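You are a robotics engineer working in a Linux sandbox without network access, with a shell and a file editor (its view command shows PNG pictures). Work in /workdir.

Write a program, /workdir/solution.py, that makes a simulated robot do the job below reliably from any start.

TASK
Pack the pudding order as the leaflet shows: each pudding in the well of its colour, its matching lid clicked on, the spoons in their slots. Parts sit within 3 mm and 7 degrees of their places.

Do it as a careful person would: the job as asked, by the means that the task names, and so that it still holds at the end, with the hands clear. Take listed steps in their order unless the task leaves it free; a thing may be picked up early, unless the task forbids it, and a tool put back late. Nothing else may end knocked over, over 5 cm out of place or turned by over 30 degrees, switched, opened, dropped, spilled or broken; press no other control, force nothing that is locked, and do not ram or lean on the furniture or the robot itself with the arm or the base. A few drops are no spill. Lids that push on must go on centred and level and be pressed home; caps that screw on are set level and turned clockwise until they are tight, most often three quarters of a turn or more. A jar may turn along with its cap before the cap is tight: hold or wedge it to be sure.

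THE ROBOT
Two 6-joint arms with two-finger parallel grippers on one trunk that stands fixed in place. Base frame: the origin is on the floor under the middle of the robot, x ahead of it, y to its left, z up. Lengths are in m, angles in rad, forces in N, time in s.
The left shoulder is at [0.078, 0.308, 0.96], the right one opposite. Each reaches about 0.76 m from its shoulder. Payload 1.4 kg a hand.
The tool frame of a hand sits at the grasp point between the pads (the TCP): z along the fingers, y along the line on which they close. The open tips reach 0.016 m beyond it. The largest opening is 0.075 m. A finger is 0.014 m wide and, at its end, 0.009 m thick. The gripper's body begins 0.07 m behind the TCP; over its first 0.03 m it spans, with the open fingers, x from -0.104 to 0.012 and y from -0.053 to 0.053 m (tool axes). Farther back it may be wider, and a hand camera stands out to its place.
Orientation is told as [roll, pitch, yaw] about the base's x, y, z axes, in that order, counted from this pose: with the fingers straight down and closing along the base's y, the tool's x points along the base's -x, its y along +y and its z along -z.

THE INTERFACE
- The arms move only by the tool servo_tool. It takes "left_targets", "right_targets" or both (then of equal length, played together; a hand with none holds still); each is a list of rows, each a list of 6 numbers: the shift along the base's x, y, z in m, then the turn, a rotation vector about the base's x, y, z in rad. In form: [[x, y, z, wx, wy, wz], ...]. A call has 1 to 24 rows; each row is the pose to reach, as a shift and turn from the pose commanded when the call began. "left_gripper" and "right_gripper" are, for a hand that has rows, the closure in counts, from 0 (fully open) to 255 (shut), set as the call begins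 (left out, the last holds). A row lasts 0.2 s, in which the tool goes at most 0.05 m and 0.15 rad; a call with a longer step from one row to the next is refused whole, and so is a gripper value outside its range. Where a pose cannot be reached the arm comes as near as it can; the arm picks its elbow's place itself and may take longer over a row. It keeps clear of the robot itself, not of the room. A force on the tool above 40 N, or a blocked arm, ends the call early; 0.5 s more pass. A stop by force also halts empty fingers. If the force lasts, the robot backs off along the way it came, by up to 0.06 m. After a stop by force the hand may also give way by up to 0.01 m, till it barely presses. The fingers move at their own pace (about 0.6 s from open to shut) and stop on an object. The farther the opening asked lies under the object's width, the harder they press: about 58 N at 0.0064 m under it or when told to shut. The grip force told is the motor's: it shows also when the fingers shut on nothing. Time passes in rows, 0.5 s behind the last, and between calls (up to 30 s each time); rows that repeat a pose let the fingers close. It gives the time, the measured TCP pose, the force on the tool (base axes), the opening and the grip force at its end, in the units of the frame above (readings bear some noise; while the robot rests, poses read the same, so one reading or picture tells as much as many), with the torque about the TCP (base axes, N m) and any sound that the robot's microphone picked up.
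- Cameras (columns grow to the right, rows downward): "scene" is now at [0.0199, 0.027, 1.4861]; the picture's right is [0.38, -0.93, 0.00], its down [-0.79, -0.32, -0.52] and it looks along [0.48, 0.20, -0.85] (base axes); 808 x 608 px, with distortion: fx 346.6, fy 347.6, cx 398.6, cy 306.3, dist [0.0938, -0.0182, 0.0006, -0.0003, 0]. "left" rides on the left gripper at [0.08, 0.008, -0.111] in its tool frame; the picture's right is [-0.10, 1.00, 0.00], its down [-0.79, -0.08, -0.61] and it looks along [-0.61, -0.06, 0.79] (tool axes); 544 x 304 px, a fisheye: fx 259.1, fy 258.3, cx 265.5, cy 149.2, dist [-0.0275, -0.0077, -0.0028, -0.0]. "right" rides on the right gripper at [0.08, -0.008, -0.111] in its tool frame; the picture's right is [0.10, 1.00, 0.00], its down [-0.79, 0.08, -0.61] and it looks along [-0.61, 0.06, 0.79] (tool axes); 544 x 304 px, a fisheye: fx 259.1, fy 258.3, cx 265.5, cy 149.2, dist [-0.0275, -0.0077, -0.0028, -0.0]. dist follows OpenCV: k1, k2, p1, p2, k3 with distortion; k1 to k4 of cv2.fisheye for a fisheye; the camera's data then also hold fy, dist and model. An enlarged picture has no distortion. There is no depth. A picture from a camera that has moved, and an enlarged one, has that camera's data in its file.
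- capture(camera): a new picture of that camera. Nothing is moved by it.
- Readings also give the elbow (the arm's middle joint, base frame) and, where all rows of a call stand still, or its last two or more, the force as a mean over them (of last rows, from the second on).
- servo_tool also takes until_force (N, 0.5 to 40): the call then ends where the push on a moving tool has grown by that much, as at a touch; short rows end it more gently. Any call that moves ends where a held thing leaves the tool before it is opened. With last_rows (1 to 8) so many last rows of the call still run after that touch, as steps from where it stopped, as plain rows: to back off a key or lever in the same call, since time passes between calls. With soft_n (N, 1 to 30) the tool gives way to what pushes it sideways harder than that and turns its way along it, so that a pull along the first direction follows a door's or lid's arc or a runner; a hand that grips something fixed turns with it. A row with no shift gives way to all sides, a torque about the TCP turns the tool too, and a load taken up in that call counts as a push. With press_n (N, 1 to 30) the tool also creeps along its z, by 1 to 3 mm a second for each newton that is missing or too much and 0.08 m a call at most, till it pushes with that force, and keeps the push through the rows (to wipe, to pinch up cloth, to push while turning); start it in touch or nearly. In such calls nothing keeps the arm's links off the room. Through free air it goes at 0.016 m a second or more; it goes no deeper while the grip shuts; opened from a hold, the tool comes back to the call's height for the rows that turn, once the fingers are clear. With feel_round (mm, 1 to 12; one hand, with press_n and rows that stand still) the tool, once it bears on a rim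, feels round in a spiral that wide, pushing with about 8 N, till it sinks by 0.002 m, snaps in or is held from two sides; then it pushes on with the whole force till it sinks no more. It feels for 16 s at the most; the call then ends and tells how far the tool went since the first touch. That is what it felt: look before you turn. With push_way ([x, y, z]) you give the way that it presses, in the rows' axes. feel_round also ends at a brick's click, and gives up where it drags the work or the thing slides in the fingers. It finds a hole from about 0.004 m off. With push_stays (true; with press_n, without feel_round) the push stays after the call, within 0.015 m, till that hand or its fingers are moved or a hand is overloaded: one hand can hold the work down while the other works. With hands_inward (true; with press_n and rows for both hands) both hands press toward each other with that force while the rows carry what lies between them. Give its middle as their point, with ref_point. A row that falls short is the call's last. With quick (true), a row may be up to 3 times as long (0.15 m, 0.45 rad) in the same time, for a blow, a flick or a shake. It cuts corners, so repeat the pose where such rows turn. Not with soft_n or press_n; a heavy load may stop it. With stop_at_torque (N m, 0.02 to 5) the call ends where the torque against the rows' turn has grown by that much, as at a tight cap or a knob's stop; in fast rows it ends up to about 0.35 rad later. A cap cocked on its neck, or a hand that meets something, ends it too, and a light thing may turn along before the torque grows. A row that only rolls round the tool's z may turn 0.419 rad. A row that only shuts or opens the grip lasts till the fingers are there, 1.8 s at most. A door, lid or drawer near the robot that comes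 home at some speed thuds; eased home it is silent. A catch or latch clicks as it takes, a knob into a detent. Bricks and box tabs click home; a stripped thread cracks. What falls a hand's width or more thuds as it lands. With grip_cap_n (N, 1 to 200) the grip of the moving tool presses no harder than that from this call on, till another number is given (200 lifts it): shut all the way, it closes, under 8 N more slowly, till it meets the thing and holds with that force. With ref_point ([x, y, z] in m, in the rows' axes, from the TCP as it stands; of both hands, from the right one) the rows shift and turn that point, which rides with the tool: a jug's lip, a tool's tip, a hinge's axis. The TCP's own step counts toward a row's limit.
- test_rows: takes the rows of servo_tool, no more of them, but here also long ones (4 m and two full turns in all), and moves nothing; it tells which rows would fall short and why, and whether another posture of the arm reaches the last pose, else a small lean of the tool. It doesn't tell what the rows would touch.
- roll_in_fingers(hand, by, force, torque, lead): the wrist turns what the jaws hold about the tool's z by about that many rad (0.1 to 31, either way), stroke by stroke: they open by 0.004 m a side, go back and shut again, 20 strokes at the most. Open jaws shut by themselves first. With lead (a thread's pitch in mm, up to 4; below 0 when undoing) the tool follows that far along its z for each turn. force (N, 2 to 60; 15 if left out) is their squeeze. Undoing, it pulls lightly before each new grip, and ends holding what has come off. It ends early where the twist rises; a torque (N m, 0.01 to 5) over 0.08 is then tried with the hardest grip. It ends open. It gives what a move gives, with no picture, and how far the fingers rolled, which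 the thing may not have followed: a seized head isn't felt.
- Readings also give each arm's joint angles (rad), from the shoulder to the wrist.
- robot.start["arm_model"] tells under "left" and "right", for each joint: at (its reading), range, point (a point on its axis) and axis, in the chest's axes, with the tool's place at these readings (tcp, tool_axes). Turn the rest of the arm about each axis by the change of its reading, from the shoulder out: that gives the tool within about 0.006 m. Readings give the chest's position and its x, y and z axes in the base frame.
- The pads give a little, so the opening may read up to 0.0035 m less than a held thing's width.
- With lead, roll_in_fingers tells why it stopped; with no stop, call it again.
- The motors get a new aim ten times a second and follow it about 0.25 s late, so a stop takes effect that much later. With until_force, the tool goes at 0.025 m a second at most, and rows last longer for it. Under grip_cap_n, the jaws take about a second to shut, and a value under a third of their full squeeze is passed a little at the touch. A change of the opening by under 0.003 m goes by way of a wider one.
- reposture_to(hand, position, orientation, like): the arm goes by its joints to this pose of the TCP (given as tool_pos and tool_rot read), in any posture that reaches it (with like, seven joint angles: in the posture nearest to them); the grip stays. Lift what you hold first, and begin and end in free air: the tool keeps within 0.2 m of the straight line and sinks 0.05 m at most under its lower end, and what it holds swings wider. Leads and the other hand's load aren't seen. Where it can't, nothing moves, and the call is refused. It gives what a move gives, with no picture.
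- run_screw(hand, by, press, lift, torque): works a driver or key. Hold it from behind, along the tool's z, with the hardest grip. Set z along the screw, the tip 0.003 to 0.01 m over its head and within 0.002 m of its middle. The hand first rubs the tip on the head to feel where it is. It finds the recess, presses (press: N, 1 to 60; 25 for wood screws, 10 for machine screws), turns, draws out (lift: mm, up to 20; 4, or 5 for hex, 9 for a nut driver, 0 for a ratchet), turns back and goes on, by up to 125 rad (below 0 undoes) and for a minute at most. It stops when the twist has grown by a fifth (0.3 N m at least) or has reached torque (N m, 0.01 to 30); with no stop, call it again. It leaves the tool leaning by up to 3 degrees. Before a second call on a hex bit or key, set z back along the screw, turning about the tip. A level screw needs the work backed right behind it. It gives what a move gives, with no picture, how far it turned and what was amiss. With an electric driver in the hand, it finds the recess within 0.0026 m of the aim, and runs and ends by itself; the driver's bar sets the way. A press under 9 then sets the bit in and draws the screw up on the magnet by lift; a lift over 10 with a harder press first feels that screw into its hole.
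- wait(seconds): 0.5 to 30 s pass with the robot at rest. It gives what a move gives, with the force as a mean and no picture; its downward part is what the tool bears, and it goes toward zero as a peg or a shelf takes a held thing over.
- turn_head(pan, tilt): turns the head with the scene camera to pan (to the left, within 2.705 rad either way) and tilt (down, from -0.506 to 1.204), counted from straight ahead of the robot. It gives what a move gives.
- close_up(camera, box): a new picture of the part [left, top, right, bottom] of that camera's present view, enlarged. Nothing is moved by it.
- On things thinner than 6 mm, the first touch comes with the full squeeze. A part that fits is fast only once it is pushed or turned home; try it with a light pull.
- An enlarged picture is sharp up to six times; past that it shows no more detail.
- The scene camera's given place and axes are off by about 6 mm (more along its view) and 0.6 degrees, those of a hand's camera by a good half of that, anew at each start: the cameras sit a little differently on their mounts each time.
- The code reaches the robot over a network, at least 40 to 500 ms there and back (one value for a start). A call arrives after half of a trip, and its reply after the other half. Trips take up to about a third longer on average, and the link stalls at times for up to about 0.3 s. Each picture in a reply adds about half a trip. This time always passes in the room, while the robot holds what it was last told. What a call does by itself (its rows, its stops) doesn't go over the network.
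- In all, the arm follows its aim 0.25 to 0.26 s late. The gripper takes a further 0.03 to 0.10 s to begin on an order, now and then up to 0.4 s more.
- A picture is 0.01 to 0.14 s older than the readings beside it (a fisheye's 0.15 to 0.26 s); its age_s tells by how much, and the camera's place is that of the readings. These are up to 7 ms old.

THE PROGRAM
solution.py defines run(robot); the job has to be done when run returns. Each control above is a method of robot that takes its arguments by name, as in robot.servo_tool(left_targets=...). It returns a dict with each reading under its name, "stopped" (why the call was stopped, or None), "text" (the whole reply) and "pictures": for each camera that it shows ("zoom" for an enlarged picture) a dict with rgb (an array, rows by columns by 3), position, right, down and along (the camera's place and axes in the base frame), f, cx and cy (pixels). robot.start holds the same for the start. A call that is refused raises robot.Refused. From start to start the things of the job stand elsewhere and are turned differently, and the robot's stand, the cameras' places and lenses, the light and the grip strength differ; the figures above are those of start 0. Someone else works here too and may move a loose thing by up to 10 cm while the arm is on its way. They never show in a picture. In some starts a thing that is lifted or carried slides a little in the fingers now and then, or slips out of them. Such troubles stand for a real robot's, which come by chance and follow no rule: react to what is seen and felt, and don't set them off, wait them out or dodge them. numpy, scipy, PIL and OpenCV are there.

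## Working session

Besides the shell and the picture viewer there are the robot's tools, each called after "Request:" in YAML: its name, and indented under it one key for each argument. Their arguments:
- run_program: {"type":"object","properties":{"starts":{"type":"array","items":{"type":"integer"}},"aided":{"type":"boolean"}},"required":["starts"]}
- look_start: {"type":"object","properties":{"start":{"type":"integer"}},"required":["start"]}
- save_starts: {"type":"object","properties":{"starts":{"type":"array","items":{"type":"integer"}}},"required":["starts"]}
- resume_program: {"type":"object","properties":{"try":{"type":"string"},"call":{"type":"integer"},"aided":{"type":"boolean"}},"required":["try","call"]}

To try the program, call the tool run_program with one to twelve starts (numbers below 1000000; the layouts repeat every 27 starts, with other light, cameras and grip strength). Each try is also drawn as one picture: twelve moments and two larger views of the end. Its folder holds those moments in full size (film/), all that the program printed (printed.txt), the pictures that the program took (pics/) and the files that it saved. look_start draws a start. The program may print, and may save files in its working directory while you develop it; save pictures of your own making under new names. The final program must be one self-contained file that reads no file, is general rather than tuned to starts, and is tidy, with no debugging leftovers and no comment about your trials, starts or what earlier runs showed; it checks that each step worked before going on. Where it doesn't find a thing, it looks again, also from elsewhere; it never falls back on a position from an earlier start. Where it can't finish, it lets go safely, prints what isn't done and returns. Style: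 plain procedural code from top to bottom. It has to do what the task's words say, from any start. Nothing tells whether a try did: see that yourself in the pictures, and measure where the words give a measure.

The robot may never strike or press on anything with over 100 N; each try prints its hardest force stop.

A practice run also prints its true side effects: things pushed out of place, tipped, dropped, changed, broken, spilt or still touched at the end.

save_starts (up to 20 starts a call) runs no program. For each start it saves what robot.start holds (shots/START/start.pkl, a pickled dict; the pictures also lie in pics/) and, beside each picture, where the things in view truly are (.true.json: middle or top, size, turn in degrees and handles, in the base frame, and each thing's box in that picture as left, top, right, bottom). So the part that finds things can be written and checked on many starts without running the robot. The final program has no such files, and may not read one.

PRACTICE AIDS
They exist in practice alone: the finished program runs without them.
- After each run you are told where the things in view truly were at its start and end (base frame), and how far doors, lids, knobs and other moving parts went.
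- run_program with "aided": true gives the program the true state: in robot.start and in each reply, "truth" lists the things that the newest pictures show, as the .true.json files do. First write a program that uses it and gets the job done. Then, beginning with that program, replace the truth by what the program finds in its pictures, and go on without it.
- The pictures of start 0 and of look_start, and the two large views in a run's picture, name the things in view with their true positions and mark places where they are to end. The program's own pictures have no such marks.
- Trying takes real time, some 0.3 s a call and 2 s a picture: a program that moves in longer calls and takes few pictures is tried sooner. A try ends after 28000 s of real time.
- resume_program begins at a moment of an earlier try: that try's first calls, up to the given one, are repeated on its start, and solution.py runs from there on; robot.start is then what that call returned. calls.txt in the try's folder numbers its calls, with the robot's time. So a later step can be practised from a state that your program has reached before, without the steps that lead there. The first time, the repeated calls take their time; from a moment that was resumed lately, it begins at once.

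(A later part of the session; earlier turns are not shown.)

Request:
run_program:
  starts: [383,386,387,388,391,419]

```text
start 383: the program ran to its end; ended at 922 s after 523 calls; force stops 0; side effects: none; picture: runs/049_start383/film.png
truly, at the start (base frame, m): matcha pudding middle [0.493, 0.269, 0.778], turned -96.0 degrees; mango pudding middle [0.609, 0.104, 0.778], turned 1.0 degrees; berry pudding middle [0.355, 0.29, 0.778], turned -90.0 degrees; cocoa pudding middle [0.355, 0.387, 0.778], turned 168.0 degrees; birch spoon middle [0.56, 0.25, 0.795], turned -90.0 degrees; birch spoon middle [0.56, 0.19, 0.795], turned -90.0 degrees; birch spoon middle [0.56, -0.17, 0.795], turned -90.0 degrees; birch spoon middle [0.56, -0.23, 0.795], turned -90.0 degrees; green pudding lid middle [0.523, -0.353, 0.755], turned -9.0 degrees; yellow pudding lid middle [0.639, -0.28, 0.755], turned -142.0 degrees; pink pudding lid middle [0.429, -0.176, 0.755], turned 79.0 degrees; brown pudding lid middle [0.355, -0.27, 0.755], turned -90.0 degrees; pulp carrier middle [0.43, 0.01, 0.764], turned -90.0 degrees; pudding board middle [0.485, 0.01, 0.758], turned -90.0 degrees
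truly, at the end (base frame, m): matcha pudding middle [0.456, 0.054, 0.782], turned -109.0 degrees; mango pudding middle [0.456, -0.037, 0.782], turned -4.0 degrees; berry pudding middle [0.368, 0.056, 0.782], turned -112.0 degrees; cocoa pudding middle [0.368, -0.037, 0.782], turned 118.0 degrees; birch spoon middle [0.516, 0.029, 0.799], turned -90.0 degrees; birch spoon middle [0.519, 0.069, 0.799], turned -90.0 degrees; birch spoon middle [0.517, -0.012, 0.799], turned -90.0 degrees; birch spoon middle [0.517, -0.052, 0.799], turned -90.0 degrees; green pudding lid middle [0.456, 0.054, 0.812], turned 25.0 degrees; yellow pudding lid middle [0.456, -0.037, 0.812], turned -110.0 degrees; pink pudding lid middle [0.368, 0.056, 0.812], turned 110.0 degrees; brown pudding lid middle [0.368, -0.037, 0.812], turned -54.0 degrees
spoon 2 - it does not go into its place
The order is packed.

start 386: the program ran to its end; ended at 693 s after 316 calls; force stops 0; side effects: none; picture: runs/049_start386/film.png
truly, at the start (base frame, m): matcha pudding middle [0.537, 0.325, 0.778], turned -143.0 degrees; mango pudding middle [0.436, 0.63, 0.778], turned 14.0 degrees; berry pudding middle [0.239, 0.488, 0.778], turned -48.0 degrees; cocoa pudding middle [0.546, 0.566, 0.778], turned 71.0 degrees; birch spoon middle [0.46, 0.55, 0.795], turned -90.0 degrees; birch spoon middle [0.46, 0.49, 0.795], turned -90.0 degrees; birch spoon middle [0.46, 0.13, 0.795], turned -90.0 degrees; birch spoon middle [0.46, 0.07, 0.795], turned -90.0 degrees; green pudding lid middle [0.345, 0.08, 0.755], turned 59.0 degrees; yellow pudding lid middle [0.255, 0.12, 0.755], turned -90.0 degrees; pink pudding lid middle [0.469, -0.016, 0.755], turned 45.0 degrees;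 brown pudding lid middle [0.255, 0.03, 0.755], turned -90.0 degrees; pulp carrier middle [0.33, 0.31, 0.764], turned -90.0 degrees; pudding board middle [0.385, 0.31, 0.758], turned -90.0 degrees
truly, at the end (base frame, m): matcha pudding middle [0.357, 0.356, 0.782], turned -105.0 degrees; mango pudding middle [0.357, 0.264, 0.782], turned -35.0 degrees; berry pudding middle [0.269, 0.355, 0.782], turned -50.0 degrees; cocoa pudding middle [0.269, 0.263, 0.782], turned -13.0 degrees; birch spoon middle [0.419, 0.329, 0.799], turned -90.0 degrees; birch spoon middle [0.417, 0.369, 0.799], turned -90.0 degrees; birch spoon middle [0.419, 0.289, 0.799], turned -90.0 degrees; birch spoon middle [0.417, 0.249, 0.799], turned -90.0 degrees; green pudding lid middle [0.357, 0.356, 0.812], turned 109.0 degrees; yellow pudding lid middle [0.357, 0.264, 0.812], turned -39.0 degrees; pink pudding lid middle [0.269, 0.355, 0.812], turned 112.0 degrees; brown pudding lid middle [0.269, 0.263, 0.812], turned -61.0 degrees; pulp carrier middle [0.332, 0.309, 0.764], turned -90.0 degrees; pudding board middle [0.385, 0.31, 0.758], turned -90.0 degrees
The order is packed.

start 387: the program ran to its end; ended at 693 s after 342 calls; force stops 0; side effects: none; picture: runs/049_start387/film.png
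truly, at the start (base frame, m): matcha pudding middle [0.599, 0.218, 0.778], turned 109.0 degrees; mango pudding middle [0.605, 0.062, 0.778], turned 80.0 degrees; berry pudding middle [0.442, 0.122, 0.778], turned -109.0 degrees; cocoa pudding middle [0.67, -0.086, 0.778], turned -114.0 degrees; birch spoon middle [0.643, -0.007, 0.795], turned -135.0 degrees; birch spoon middle [0.601, -0.049, 0.795], turned -135.0 degrees; birch spoon middle [0.346, -0.304, 0.795], turned -135.0 degrees; birch spoon middle [0.304, -0.346, 0.795], turned -135.0 degrees; green pudding lid middle [0.246, -0.277, 0.755], turned 144.0 degrees; yellow pudding lid middle [0.481, -0.238, 0.755], turned -110.0 degrees; pink pudding lid middle [0.245, -0.403, 0.755], turned -152.0 degrees; brown pudding lid middle [0.36, -0.424, 0.755], turned 63.0 degrees; pulp carrier middle [0.382, -0.085, 0.764], turned -135.0 degrees; pudding board middle [0.421, -0.124, 0.758], turned -135.0 degrees; pudding order leaflet middle [0.669, -0.349, 0.873], turned -137.0 degrees; rental dock case middle [0.598, -0.301, 1.328], turned -135.0 degrees
truly, at the end (base frame, m): matcha pudding middle [0.435, -0.069, 0.782], turned 73.0 degrees; mango pudding middle [0.37, -0.135, 0.782], turned 49.0 degrees; berry pudding middle [0.373, -0.007, 0.782], turned -129.0 degrees; cocoa pudding middle [0.307, -0.072, 0.782], turned -91.0 degrees; birch spoon middle [0.432, -0.16, 0.799], turned -135.0 degrees; birch spoon middle [0.404, -0.188, 0.799], turned -135.0 degrees; birch spoon middle [0.459, -0.13, 0.799], turned -135.0 degrees; birch spoon middle [0.488, -0.103, 0.799], turned -135.0 degrees; green pudding lid middle [0.435, -0.069, 0.812], turned 171.0 degrees; yellow pudding lid middle [0.37, -0.135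, 0.812], turned -151.0 degrees; pink pudding lid middle [0.373, -0.007, 0.812], turned -6.0 degrees; brown pudding lid middle [0.307, -0.072, 0.812], turned 174.0 degrees
The order is packed.

start 388: the program ran to its end; ended at 691 s after 354 calls; force stops 1, the hardest at 42 N; side effects: none; picture: runs/049_start388/film.png
truly, at the start (base frame, m): matcha pudding middle [0.254, 0.523, 0.778], turned -126.0 degrees; mango pudding middle [0.245, 0.61, 0.778], turned -168.0 degrees; berry pudding middle [0.39, 0.53, 0.778], turned 18.0 degrees; cocoa pudding middle [0.525, 0.514, 0.778], turned 91.0 degrees; birch spoon middle [0.46, 0.6, 0.795], turned -90.0 degrees; birch spoon middle [0.46, 0.54, 0.795], turned -90.0 degrees; birch spoon middle [0.46, 0.18, 0.795], turned -90.0 degrees; birch spoon middle [0.46, 0.12, 0.795], turned -90.0 degrees; green pudding lid middle [0.485, 0.342, 0.755], turned 98.0 degrees; yellow pudding lid middle [0.261, 0.216, 0.755], turned -102.0 degrees; pink pudding lid middle [0.379, 0.191, 0.755], turned 102.0 degrees; brown pudding lid middle [0.501, 0.034, 0.755], turned -9.0 degrees; pulp carrier middle [0.33, 0.36, 0.764], turned -90.0 degrees; pudding board middle [0.385, 0.36, 0.758], turned -90.0 degrees
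truly, at the end (base frame, m): matcha pudding middle [0.357, 0.406, 0.782], turned 175.0 degrees; mango pudding middle [0.356, 0.315, 0.782], turned 135.0 degrees; berry pudding middle [0.269, 0.406, 0.782], turned 56.0 degrees; cocoa pudding middle [0.269, 0.314, 0.782], turned 10.0 degrees; birch spoon middle [0.418, 0.421, 0.799], turned -90.0 degrees; birch spoon middle [0.418, 0.381, 0.799], turned -90.0 degrees; birch spoon middle [0.418, 0.341, 0.799], turned -90.0 degrees; birch spoon middle [0.418, 0.301, 0.799], turned -90.0 degrees; green pudding lid middle [0.357, 0.406, 0.812], turned -143.0 degrees; yellow pudding lid middle [0.356, 0.315, 0.812], turned -31.0 degrees; pink pudding lid middle [0.269, 0.406, 0.812], turned 165.0 degrees; brown pudding lid middle [0.269, 0.314, 0.812], turned -34.0 degrees; pulp carrier middle [0.332, 0.361, 0.764], turned -90.0 degrees; pudding board middle [0.385, 0.36, 0.758], turned -90.0 degrees
The order is packed.

start 391: the program ran to its end; ended at 746 s after 365 calls; force stops 0; side effects: none; picture: runs/049_start391/film.png
truly, at the start (base frame, m): matcha pudding middle [0.299, 0.212, 0.778], turned -26.0 degrees; mango pudding middle [0.608, 0.268, 0.778], turned 143.0 degrees; berry pudding middle [0.243, 0.402, 0.778], turned 27.0 degrees; cocoa pudding middle [0.435, 0.346, 0.778], turned -160.0 degrees; birch spoon middle [0.51, 0.3, 0.795], turned -90.0 degrees; birch spoon middle [0.51, 0.24, 0.795], turned -90.0 degrees; birch spoon middle [0.51, -0.12, 0.795], turned -90.0 degrees; birch spoon middle [0.51, -0.18, 0.795], turned -90.0 degrees; green pudding lid middle [0.4, -0.193, 0.755], turned -170.0 degrees; yellow pudding lid middle [0.578, -0.201, 0.755], turned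 -108.0 degrees; pink pudding lid middle [0.57, -0.089, 0.755], turned 173.0 degrees; brown pudding lid middle [0.297, -0.117, 0.755], turned 81.0 degrees; pulp carrier middle [0.38, 0.06, 0.764], turned -90.0 degrees; pudding board middle [0.435, 0.06, 0.758], turned -90.0 degrees
truly, at the end (base frame, m): matcha pudding middle [0.407, 0.105, 0.782], turned 9.0 degrees; mango pudding middle [0.407, 0.014, 0.782], turned 152.0 degrees; berry pudding middle [0.319, 0.106, 0.782], turned -70.0 degrees; cocoa pudding middle [0.319, 0.014, 0.782], turned 159.0 degrees; birch spoon middle [0.467, 0.08, 0.799], turned -90.0 degrees; birch spoon middle [0.468, 0.12, 0.799], turned -91.0 degrees; birch spoon middle [0.467, 0.039, 0.799], turned -90.0 degrees; birch spoon middle [0.467, -0.001, 0.799], turned -90.0 degrees; green pudding lid middle [0.406, 0.105, 0.812], turned -168.0 degrees; yellow pudding lid middle [0.407, 0.014, 0.812], turned -107.0 degrees; pink pudding lid middle [0.319, 0.106, 0.812], turned -152.0 degrees; brown pudding lid middle [0.319, 0.014, 0.812], turned 94.0 degrees
The order is packed.

start 419: the program ran to its end; ended at 942 s after 433 calls; force stops 0; side effects: none; picture: runs/049_start419/film.png
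truly, at the start (base frame, m): matcha pudding middle [0.478, 0.123, 0.778], turned -78.0 degrees; mango pudding middle [0.71, -0.103, 0.778], turned -108.0 degrees; berry pudding middle [0.783, 0.062, 0.778], turned -107.0 degrees; birch spoon middle [0.714, -0.007, 0.795], turned -135.0 degrees; birch spoon middle [0.672, -0.049, 0.795], turned -135.0 degrees; birch spoon middle [0.417, -0.304, 0.795], turned -135.0 degrees; birch spoon middle [0.375, -0.346, 0.795], turned -135.0 degrees; green pudding lid middle [0.286, -0.355, 0.755], turned 176.0 degrees; yellow pudding lid middle [0.53, 0.03, 0.755], turned -127.0 degrees; pink pudding lid middle [0.543, -0.279, 0.755], turned -39.0 degrees; brown pudding lid middle [0.202, -0.23, 0.755], turned -135.0 degrees; pulp carrier middle [0.453, -0.085, 0.764], turned -135.0 degrees; pudding board middle [0.491, -0.124, 0.758], turned -135.0 degrees
truly, at the end (base frame, m): matcha pudding middle [0.467, -0.067, 0.782], turned -96.0 degrees; mango pudding middle [0.402, -0.132, 0.782], turned -132.0 degrees; berry pudding middle [0.404, -0.003, 0.782], turned -130.0 degrees; cocoa pudding middle [0.34, -0.069, 0.782], turned 93.0 degrees; birch spoon middle [0.434, -0.184, 0.799], turned -135.0 degrees; birch spoon middle [0.464, -0.157, 0.799], turned -135.0 degrees; birch spoon middle [0.519, -0.098, 0.799], turned -135.0 degrees; birch spoon middle [0.491, -0.129, 0.799], turned -135.0 degrees; green pudding lid middle [0.467, -0.067, 0.812], turned -17.0 degrees; yellow pudding lid middle [0.402, -0.132, 0.812], turned 160.0 degrees; pink pudding lid middle [0.404, -0.003, 0.812], turned 0.0 degrees; brown pudding lid middle [0.34, -0.069, 0.812], turned -163.0 degrees
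The order is packed.
```

```bash
cd /workdir && cmp solution.py runs/049_start419/solution.py && cmp solution.py runs/048_start417/solution.py && echo same && cat > tmp/final_meas2.py <<'E'
import numpy as np
D={
417:([(.541,.076),(.472,.014),(.483,.141),(.414,.081)],[(.592,.038,-138),(.561,.011,-138),(.531,-.015,-139),(.503,-.042,-139)],(.523,.057,-45)),
378:([(.357,.256),(.357,.163),(.27,.256),(.269,.163)],[(.418,.229,-90),(.419,.269,-89),(.419,.15,-90),(.419,.19,-90)],(.33,.21,0)),
380:([(.457,.054),(.457,-.037),(.369,.054),(.369,-.037)],[(.519,.068,-90),(.518,.029,-90),(.517,-.011,-90),(.519,-.052,-90)],(.43,.01,0)),
382:([(.406,.104),(.406,.014),(.319,.106),(.318,.013)],[(.467,.119,-91),(.466,.079,-90),(.466,.039,-90),(.465,-.001,-90)],(.38,.06,0)),
384:([(.505,-.07),(.44,-.135),(.443,-.009),(.378,-.073)],[(.531,-.132,-134),(.557,-.102,-135),(.502,-.161,-135),(.473,-.189,-135)],(.453,-.085,-45)),
385:([(.467,-.108),(.402,-.173),(.406,-.045),(.34,-.11)],[(.437,-.226,-134),(.465,-.198,-135),(.522,-.141,-135),(.494,-.169,-135)],(.417,-.12,-45)),
383:([(.456,.054),(.456,-.037),(.368,.056),(.368,-.037)],[(.516,.029,-90),(.519,.069,-90),(.517,-.012,-90),(.517,-.052,-90)],(.43,.01,0)),
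386:([(.357,.356),(.357,.264),(.269,.355),(.269,.263)],[(.419,.329,-90),(.417,.369,-90),(.419,.289,-90),(.417,.249,-90)],(.33,.31,0)),
387:([(.435,-.069),(.37,-.135),(.373,-.007),(.307,-.072)],[(.432,-.16,-135),(.404,-.188,-135),(.459,-.13,-135),(.488,-.103,-135)],(.382,-.085,-45)),
388:([(.357,.406),(.356,.315),(.269,.406),(.269,.314)],[(.418,.421,-90),(.418,.381,-90),(.418,.341,-90),(.418,.301,-90)],(.33,.36,0)),
391:([(.407,.105),(.407,.014),(.319,.106),(.319,.014)],[(.467,.08,-90),(.468,.12,-91),(.467,.039,-90),(.467,-.001,-90)],(.38,.06,0)),
419:([(.467,-.067),(.402,-.132),(.404,-.003),(.34,-.069)],[(.434,-.184,-135),(.464,-.157,-135),(.519,-.098,-135),(.491,-.129,-135)],(.453,-.085,-45)),
}
W=np.array([(.0255,.046),(.0255,-.046),(-.0625,.046),(-.0625,-.046)])
S=np.array([(.0873,y) for y in(-.06,-.02,.02,.06)])
for s,(c,sp,c0) in D.items():
    c=np.array(c);sp=np.array(sp)
    a=W-W.mean(0);b=c-c.mean(0)
    th=np.arctan2((a[:,0]*b[:,1]-a[:,1]*b[:,0]).sum(),(a*b).sum())
    R=np.array([[np.cos(th),-np.sin(th)],[np.sin(th),np.cos(th)]])
    t=c.mean(0)-R@W.mean(0)
    e=np.linalg.norm((c-t)@R-W,axis=1)*1e3
    loc=(sp[:,:2]-t)@R; out=[]
    for l,tu in zip(loc,sp[:,2]):
        k=np.argmin(np.linalg.norm(S-l,axis=1));d=(l-S[k])*1e3
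        out.append(f"{k}:{np.linalg.norm(d):.1f}mm {tu+90-np.degrees(th):+.0f}deg")
    print(s,'carrier moved',round(np.linalg.norm(t-c0[:2])*1e3),'mm',round(np.degrees(th)-c0[2],1),'deg; cups',e.round(1),'| spoons',' '.join(out))
E
python3 tmp/final_meas2.py
python3 - <<'E'
import glob,os,cv2,numpy as np
T=[]
for d in sorted(glob.glob('/workdir/runs/04[89]_start*')):
    z=sorted(glob.glob(d+'/pics/*_zoom.png'),key=lambda f:int(os.path.basename(f).split('_')[0]))[-1]
    im=cv2.resize(cv2.imread(z),(440,330),interpolation=cv2.INTER_AREA); cv2.putText(im,d[-3:],(6,24),0,0.8,(0,0,255),2); T.append(im)
cv2.imwrite('/workdir/tmp/ends_048_049.png',np.vstack([np.hstack(T[i:i+4]) for i in (0,4,8)]))
E
grep -vE "servo_tool$|close_up$|wait$" runs/049_start388/calls.txt | head; cat runs/049_start388/printed.txt
```

```text
same
417 carrier moved 34 mm -3.6 deg; cups [0.6 0.6 0.4 0.4] | spoons 3:0.6mm +1deg 2:1.7mm +1deg 1:1.5mm -0deg 0:1.1mm -0deg
378 carrier moved 2 mm -0.2 deg; cups [0.7 0.4 0.7 0.6] | spoons 2:1.1mm +0deg 3:0.3mm +1deg 0:0.8mm +0deg 1:0.8mm +0deg
380 carrier moved 2 mm 0.0 deg; cups [0.5 0.5 0.5 0.5] | spoons 3:0.5mm +0deg 2:0.9mm +0deg 1:1.9mm +0deg 0:0.5mm +0deg
382 carrier moved 1 mm -0.3 deg; cups [1.1 1.  0.7 0.5] | spoons 3:1.4mm -1deg 2:2.2mm +0deg 1:2.0mm +0deg 0:2.7mm +0deg
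384 carrier moved 2 mm -0.0 deg; cups [0.4 0.4 0.9 0.2] | spoons 2:0.7mm +1deg 3:2.8mm +0deg 1:0.3mm +0deg 0:0.9mm +0deg
385 carrier moved 2 mm -0.4 deg; cups [0.4 0.4 0.5 0.1] | spoons 0:1.8mm +1deg 1:1.3mm +0deg 3:1.8mm +0deg 2:2.2mm +0deg
383 carrier moved 1 mm -0.3 deg; cups [0.8 0.3 0.8 0.3] | spoons 2:2.0mm +0deg 3:1.0mm +0deg 1:0.8mm +0deg 0:0.6mm +0deg
386 carrier moved 2 mm 0.3 deg; cups [0.4 0.4 0.4 0.4] | spoons 2:1.1mm -0deg 3:1.8mm -0deg 1:1.1mm -0deg 0:2.4mm -0deg
387 carrier moved 3 mm -0.0 deg; cups [0.4 0.6 0.4 0.6] | spoons 1:0.3mm +0deg 0:0.4mm +0deg 2:1.9mm +0deg 3:0.5mm +0deg
388 carrier moved 1 mm -0.0 deg; cups [0.3 1.1 0.4 0.4] | spoons 3:0.9mm +0deg 2:0.9mm +0deg 1:0.9mm +0deg 0:0.9mm +0deg
391 carrier moved 2 mm -0.2 deg; cups [0.6 0.4 0.2 0.2] | spoons 2:1.9mm +0deg 3:1.1mm -1deg 1:1.8mm +0deg 0:1.7mm +0deg
419 carrier moved 37 mm 0.0 deg; cups [0.7 0.6 1.3 0.4] | spoons 0:1.9mm -0deg 1:0.3mm -0deg 3:2.6mm -0deg 2:1.4mm -0deg
The order is packed.
```

View /workdir/runs/049_start388/film.png

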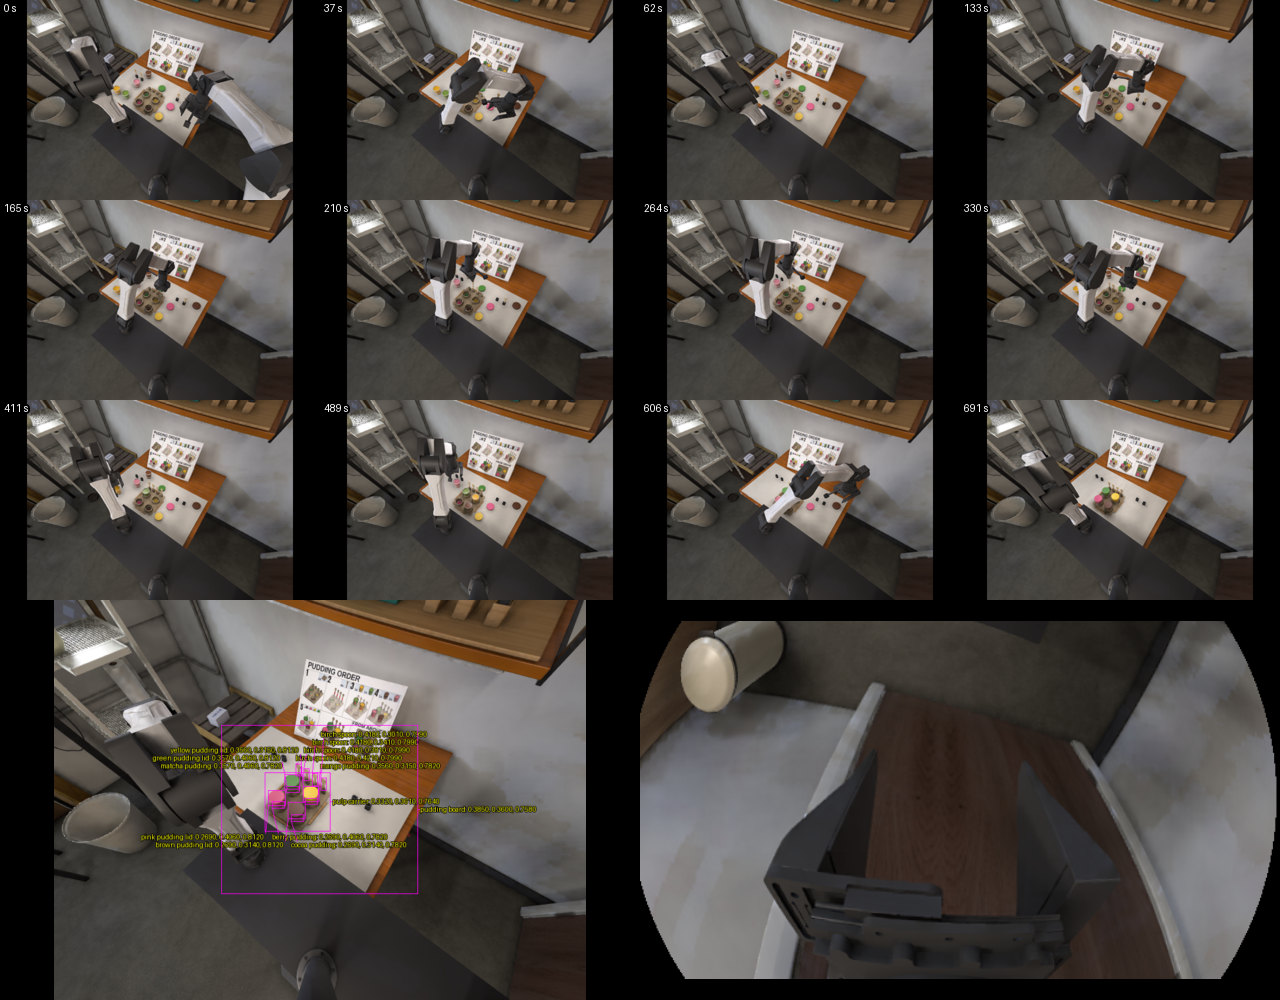

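View /workdir/tmp/ends_048_049.png

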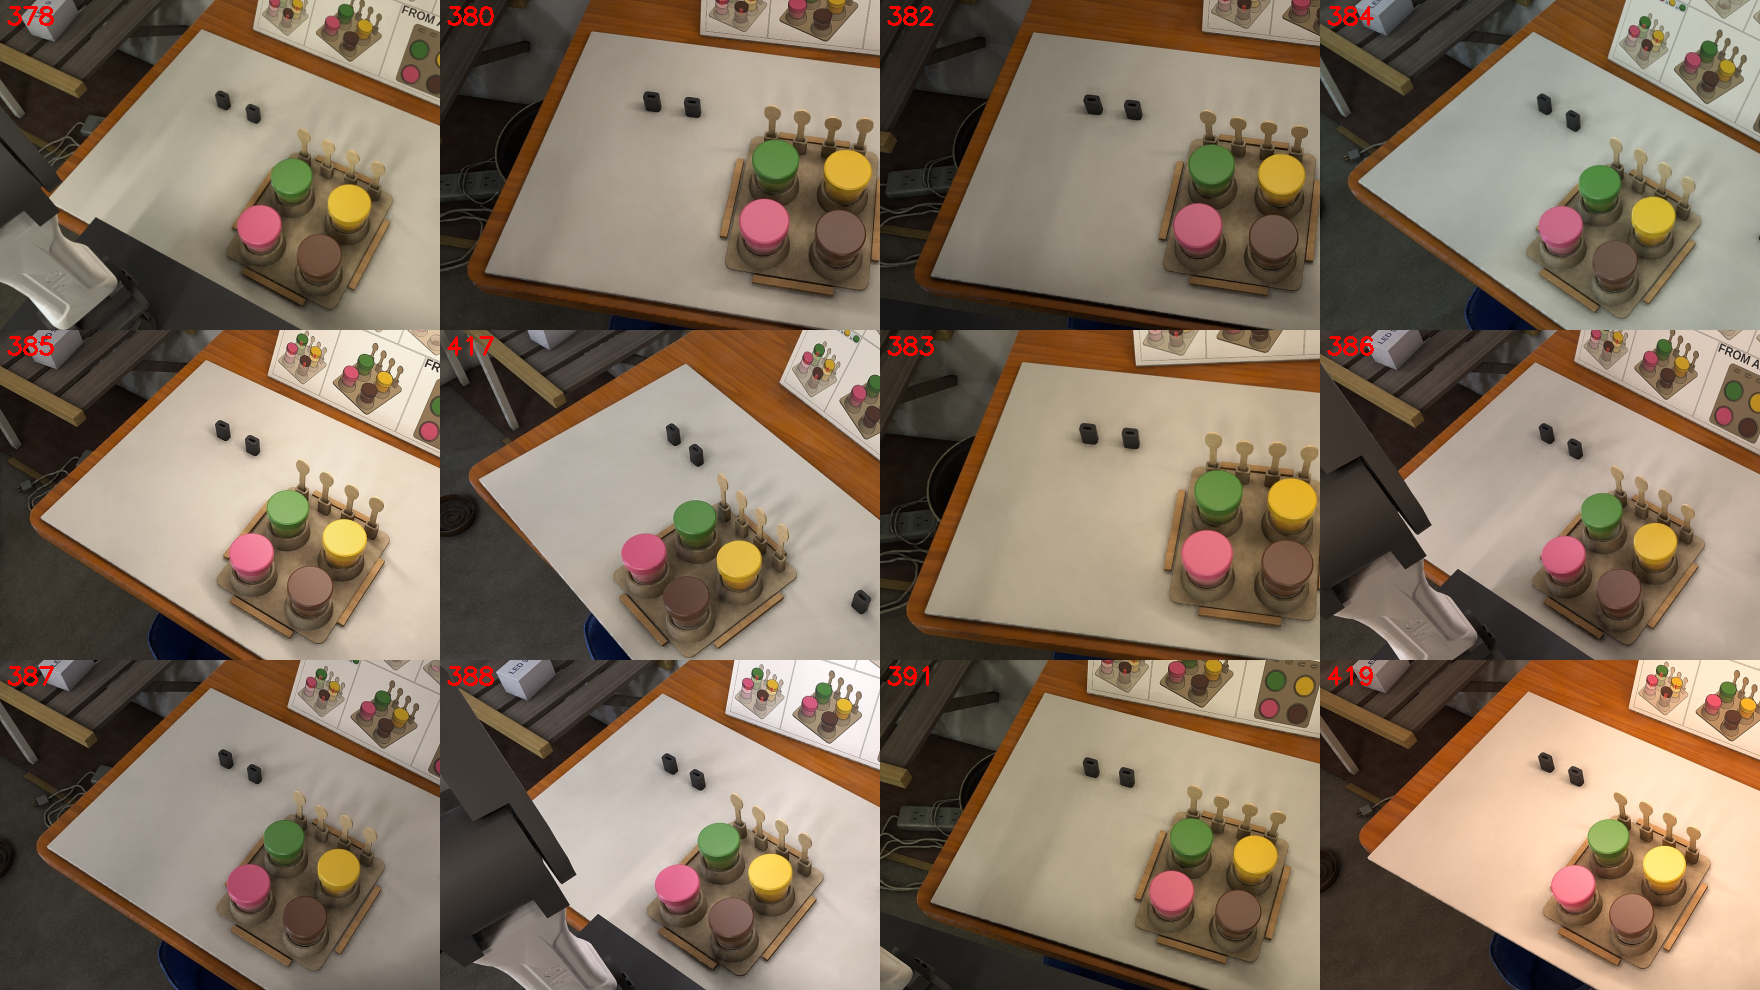

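```bash
cd /workdir && grep -nE "DEV ONLY|pickle|open\(|imwrite|truth|say\(" solution.py; grep -n "^import\|^from" solution.py; python3 -m py_compile solution.py && echo ok
```

```text
8:import collections
9:import functools
10:import itertools
12:import cv2
13:import numpy as np
14:from scipy.spatial.transform import Rotation
ok
```

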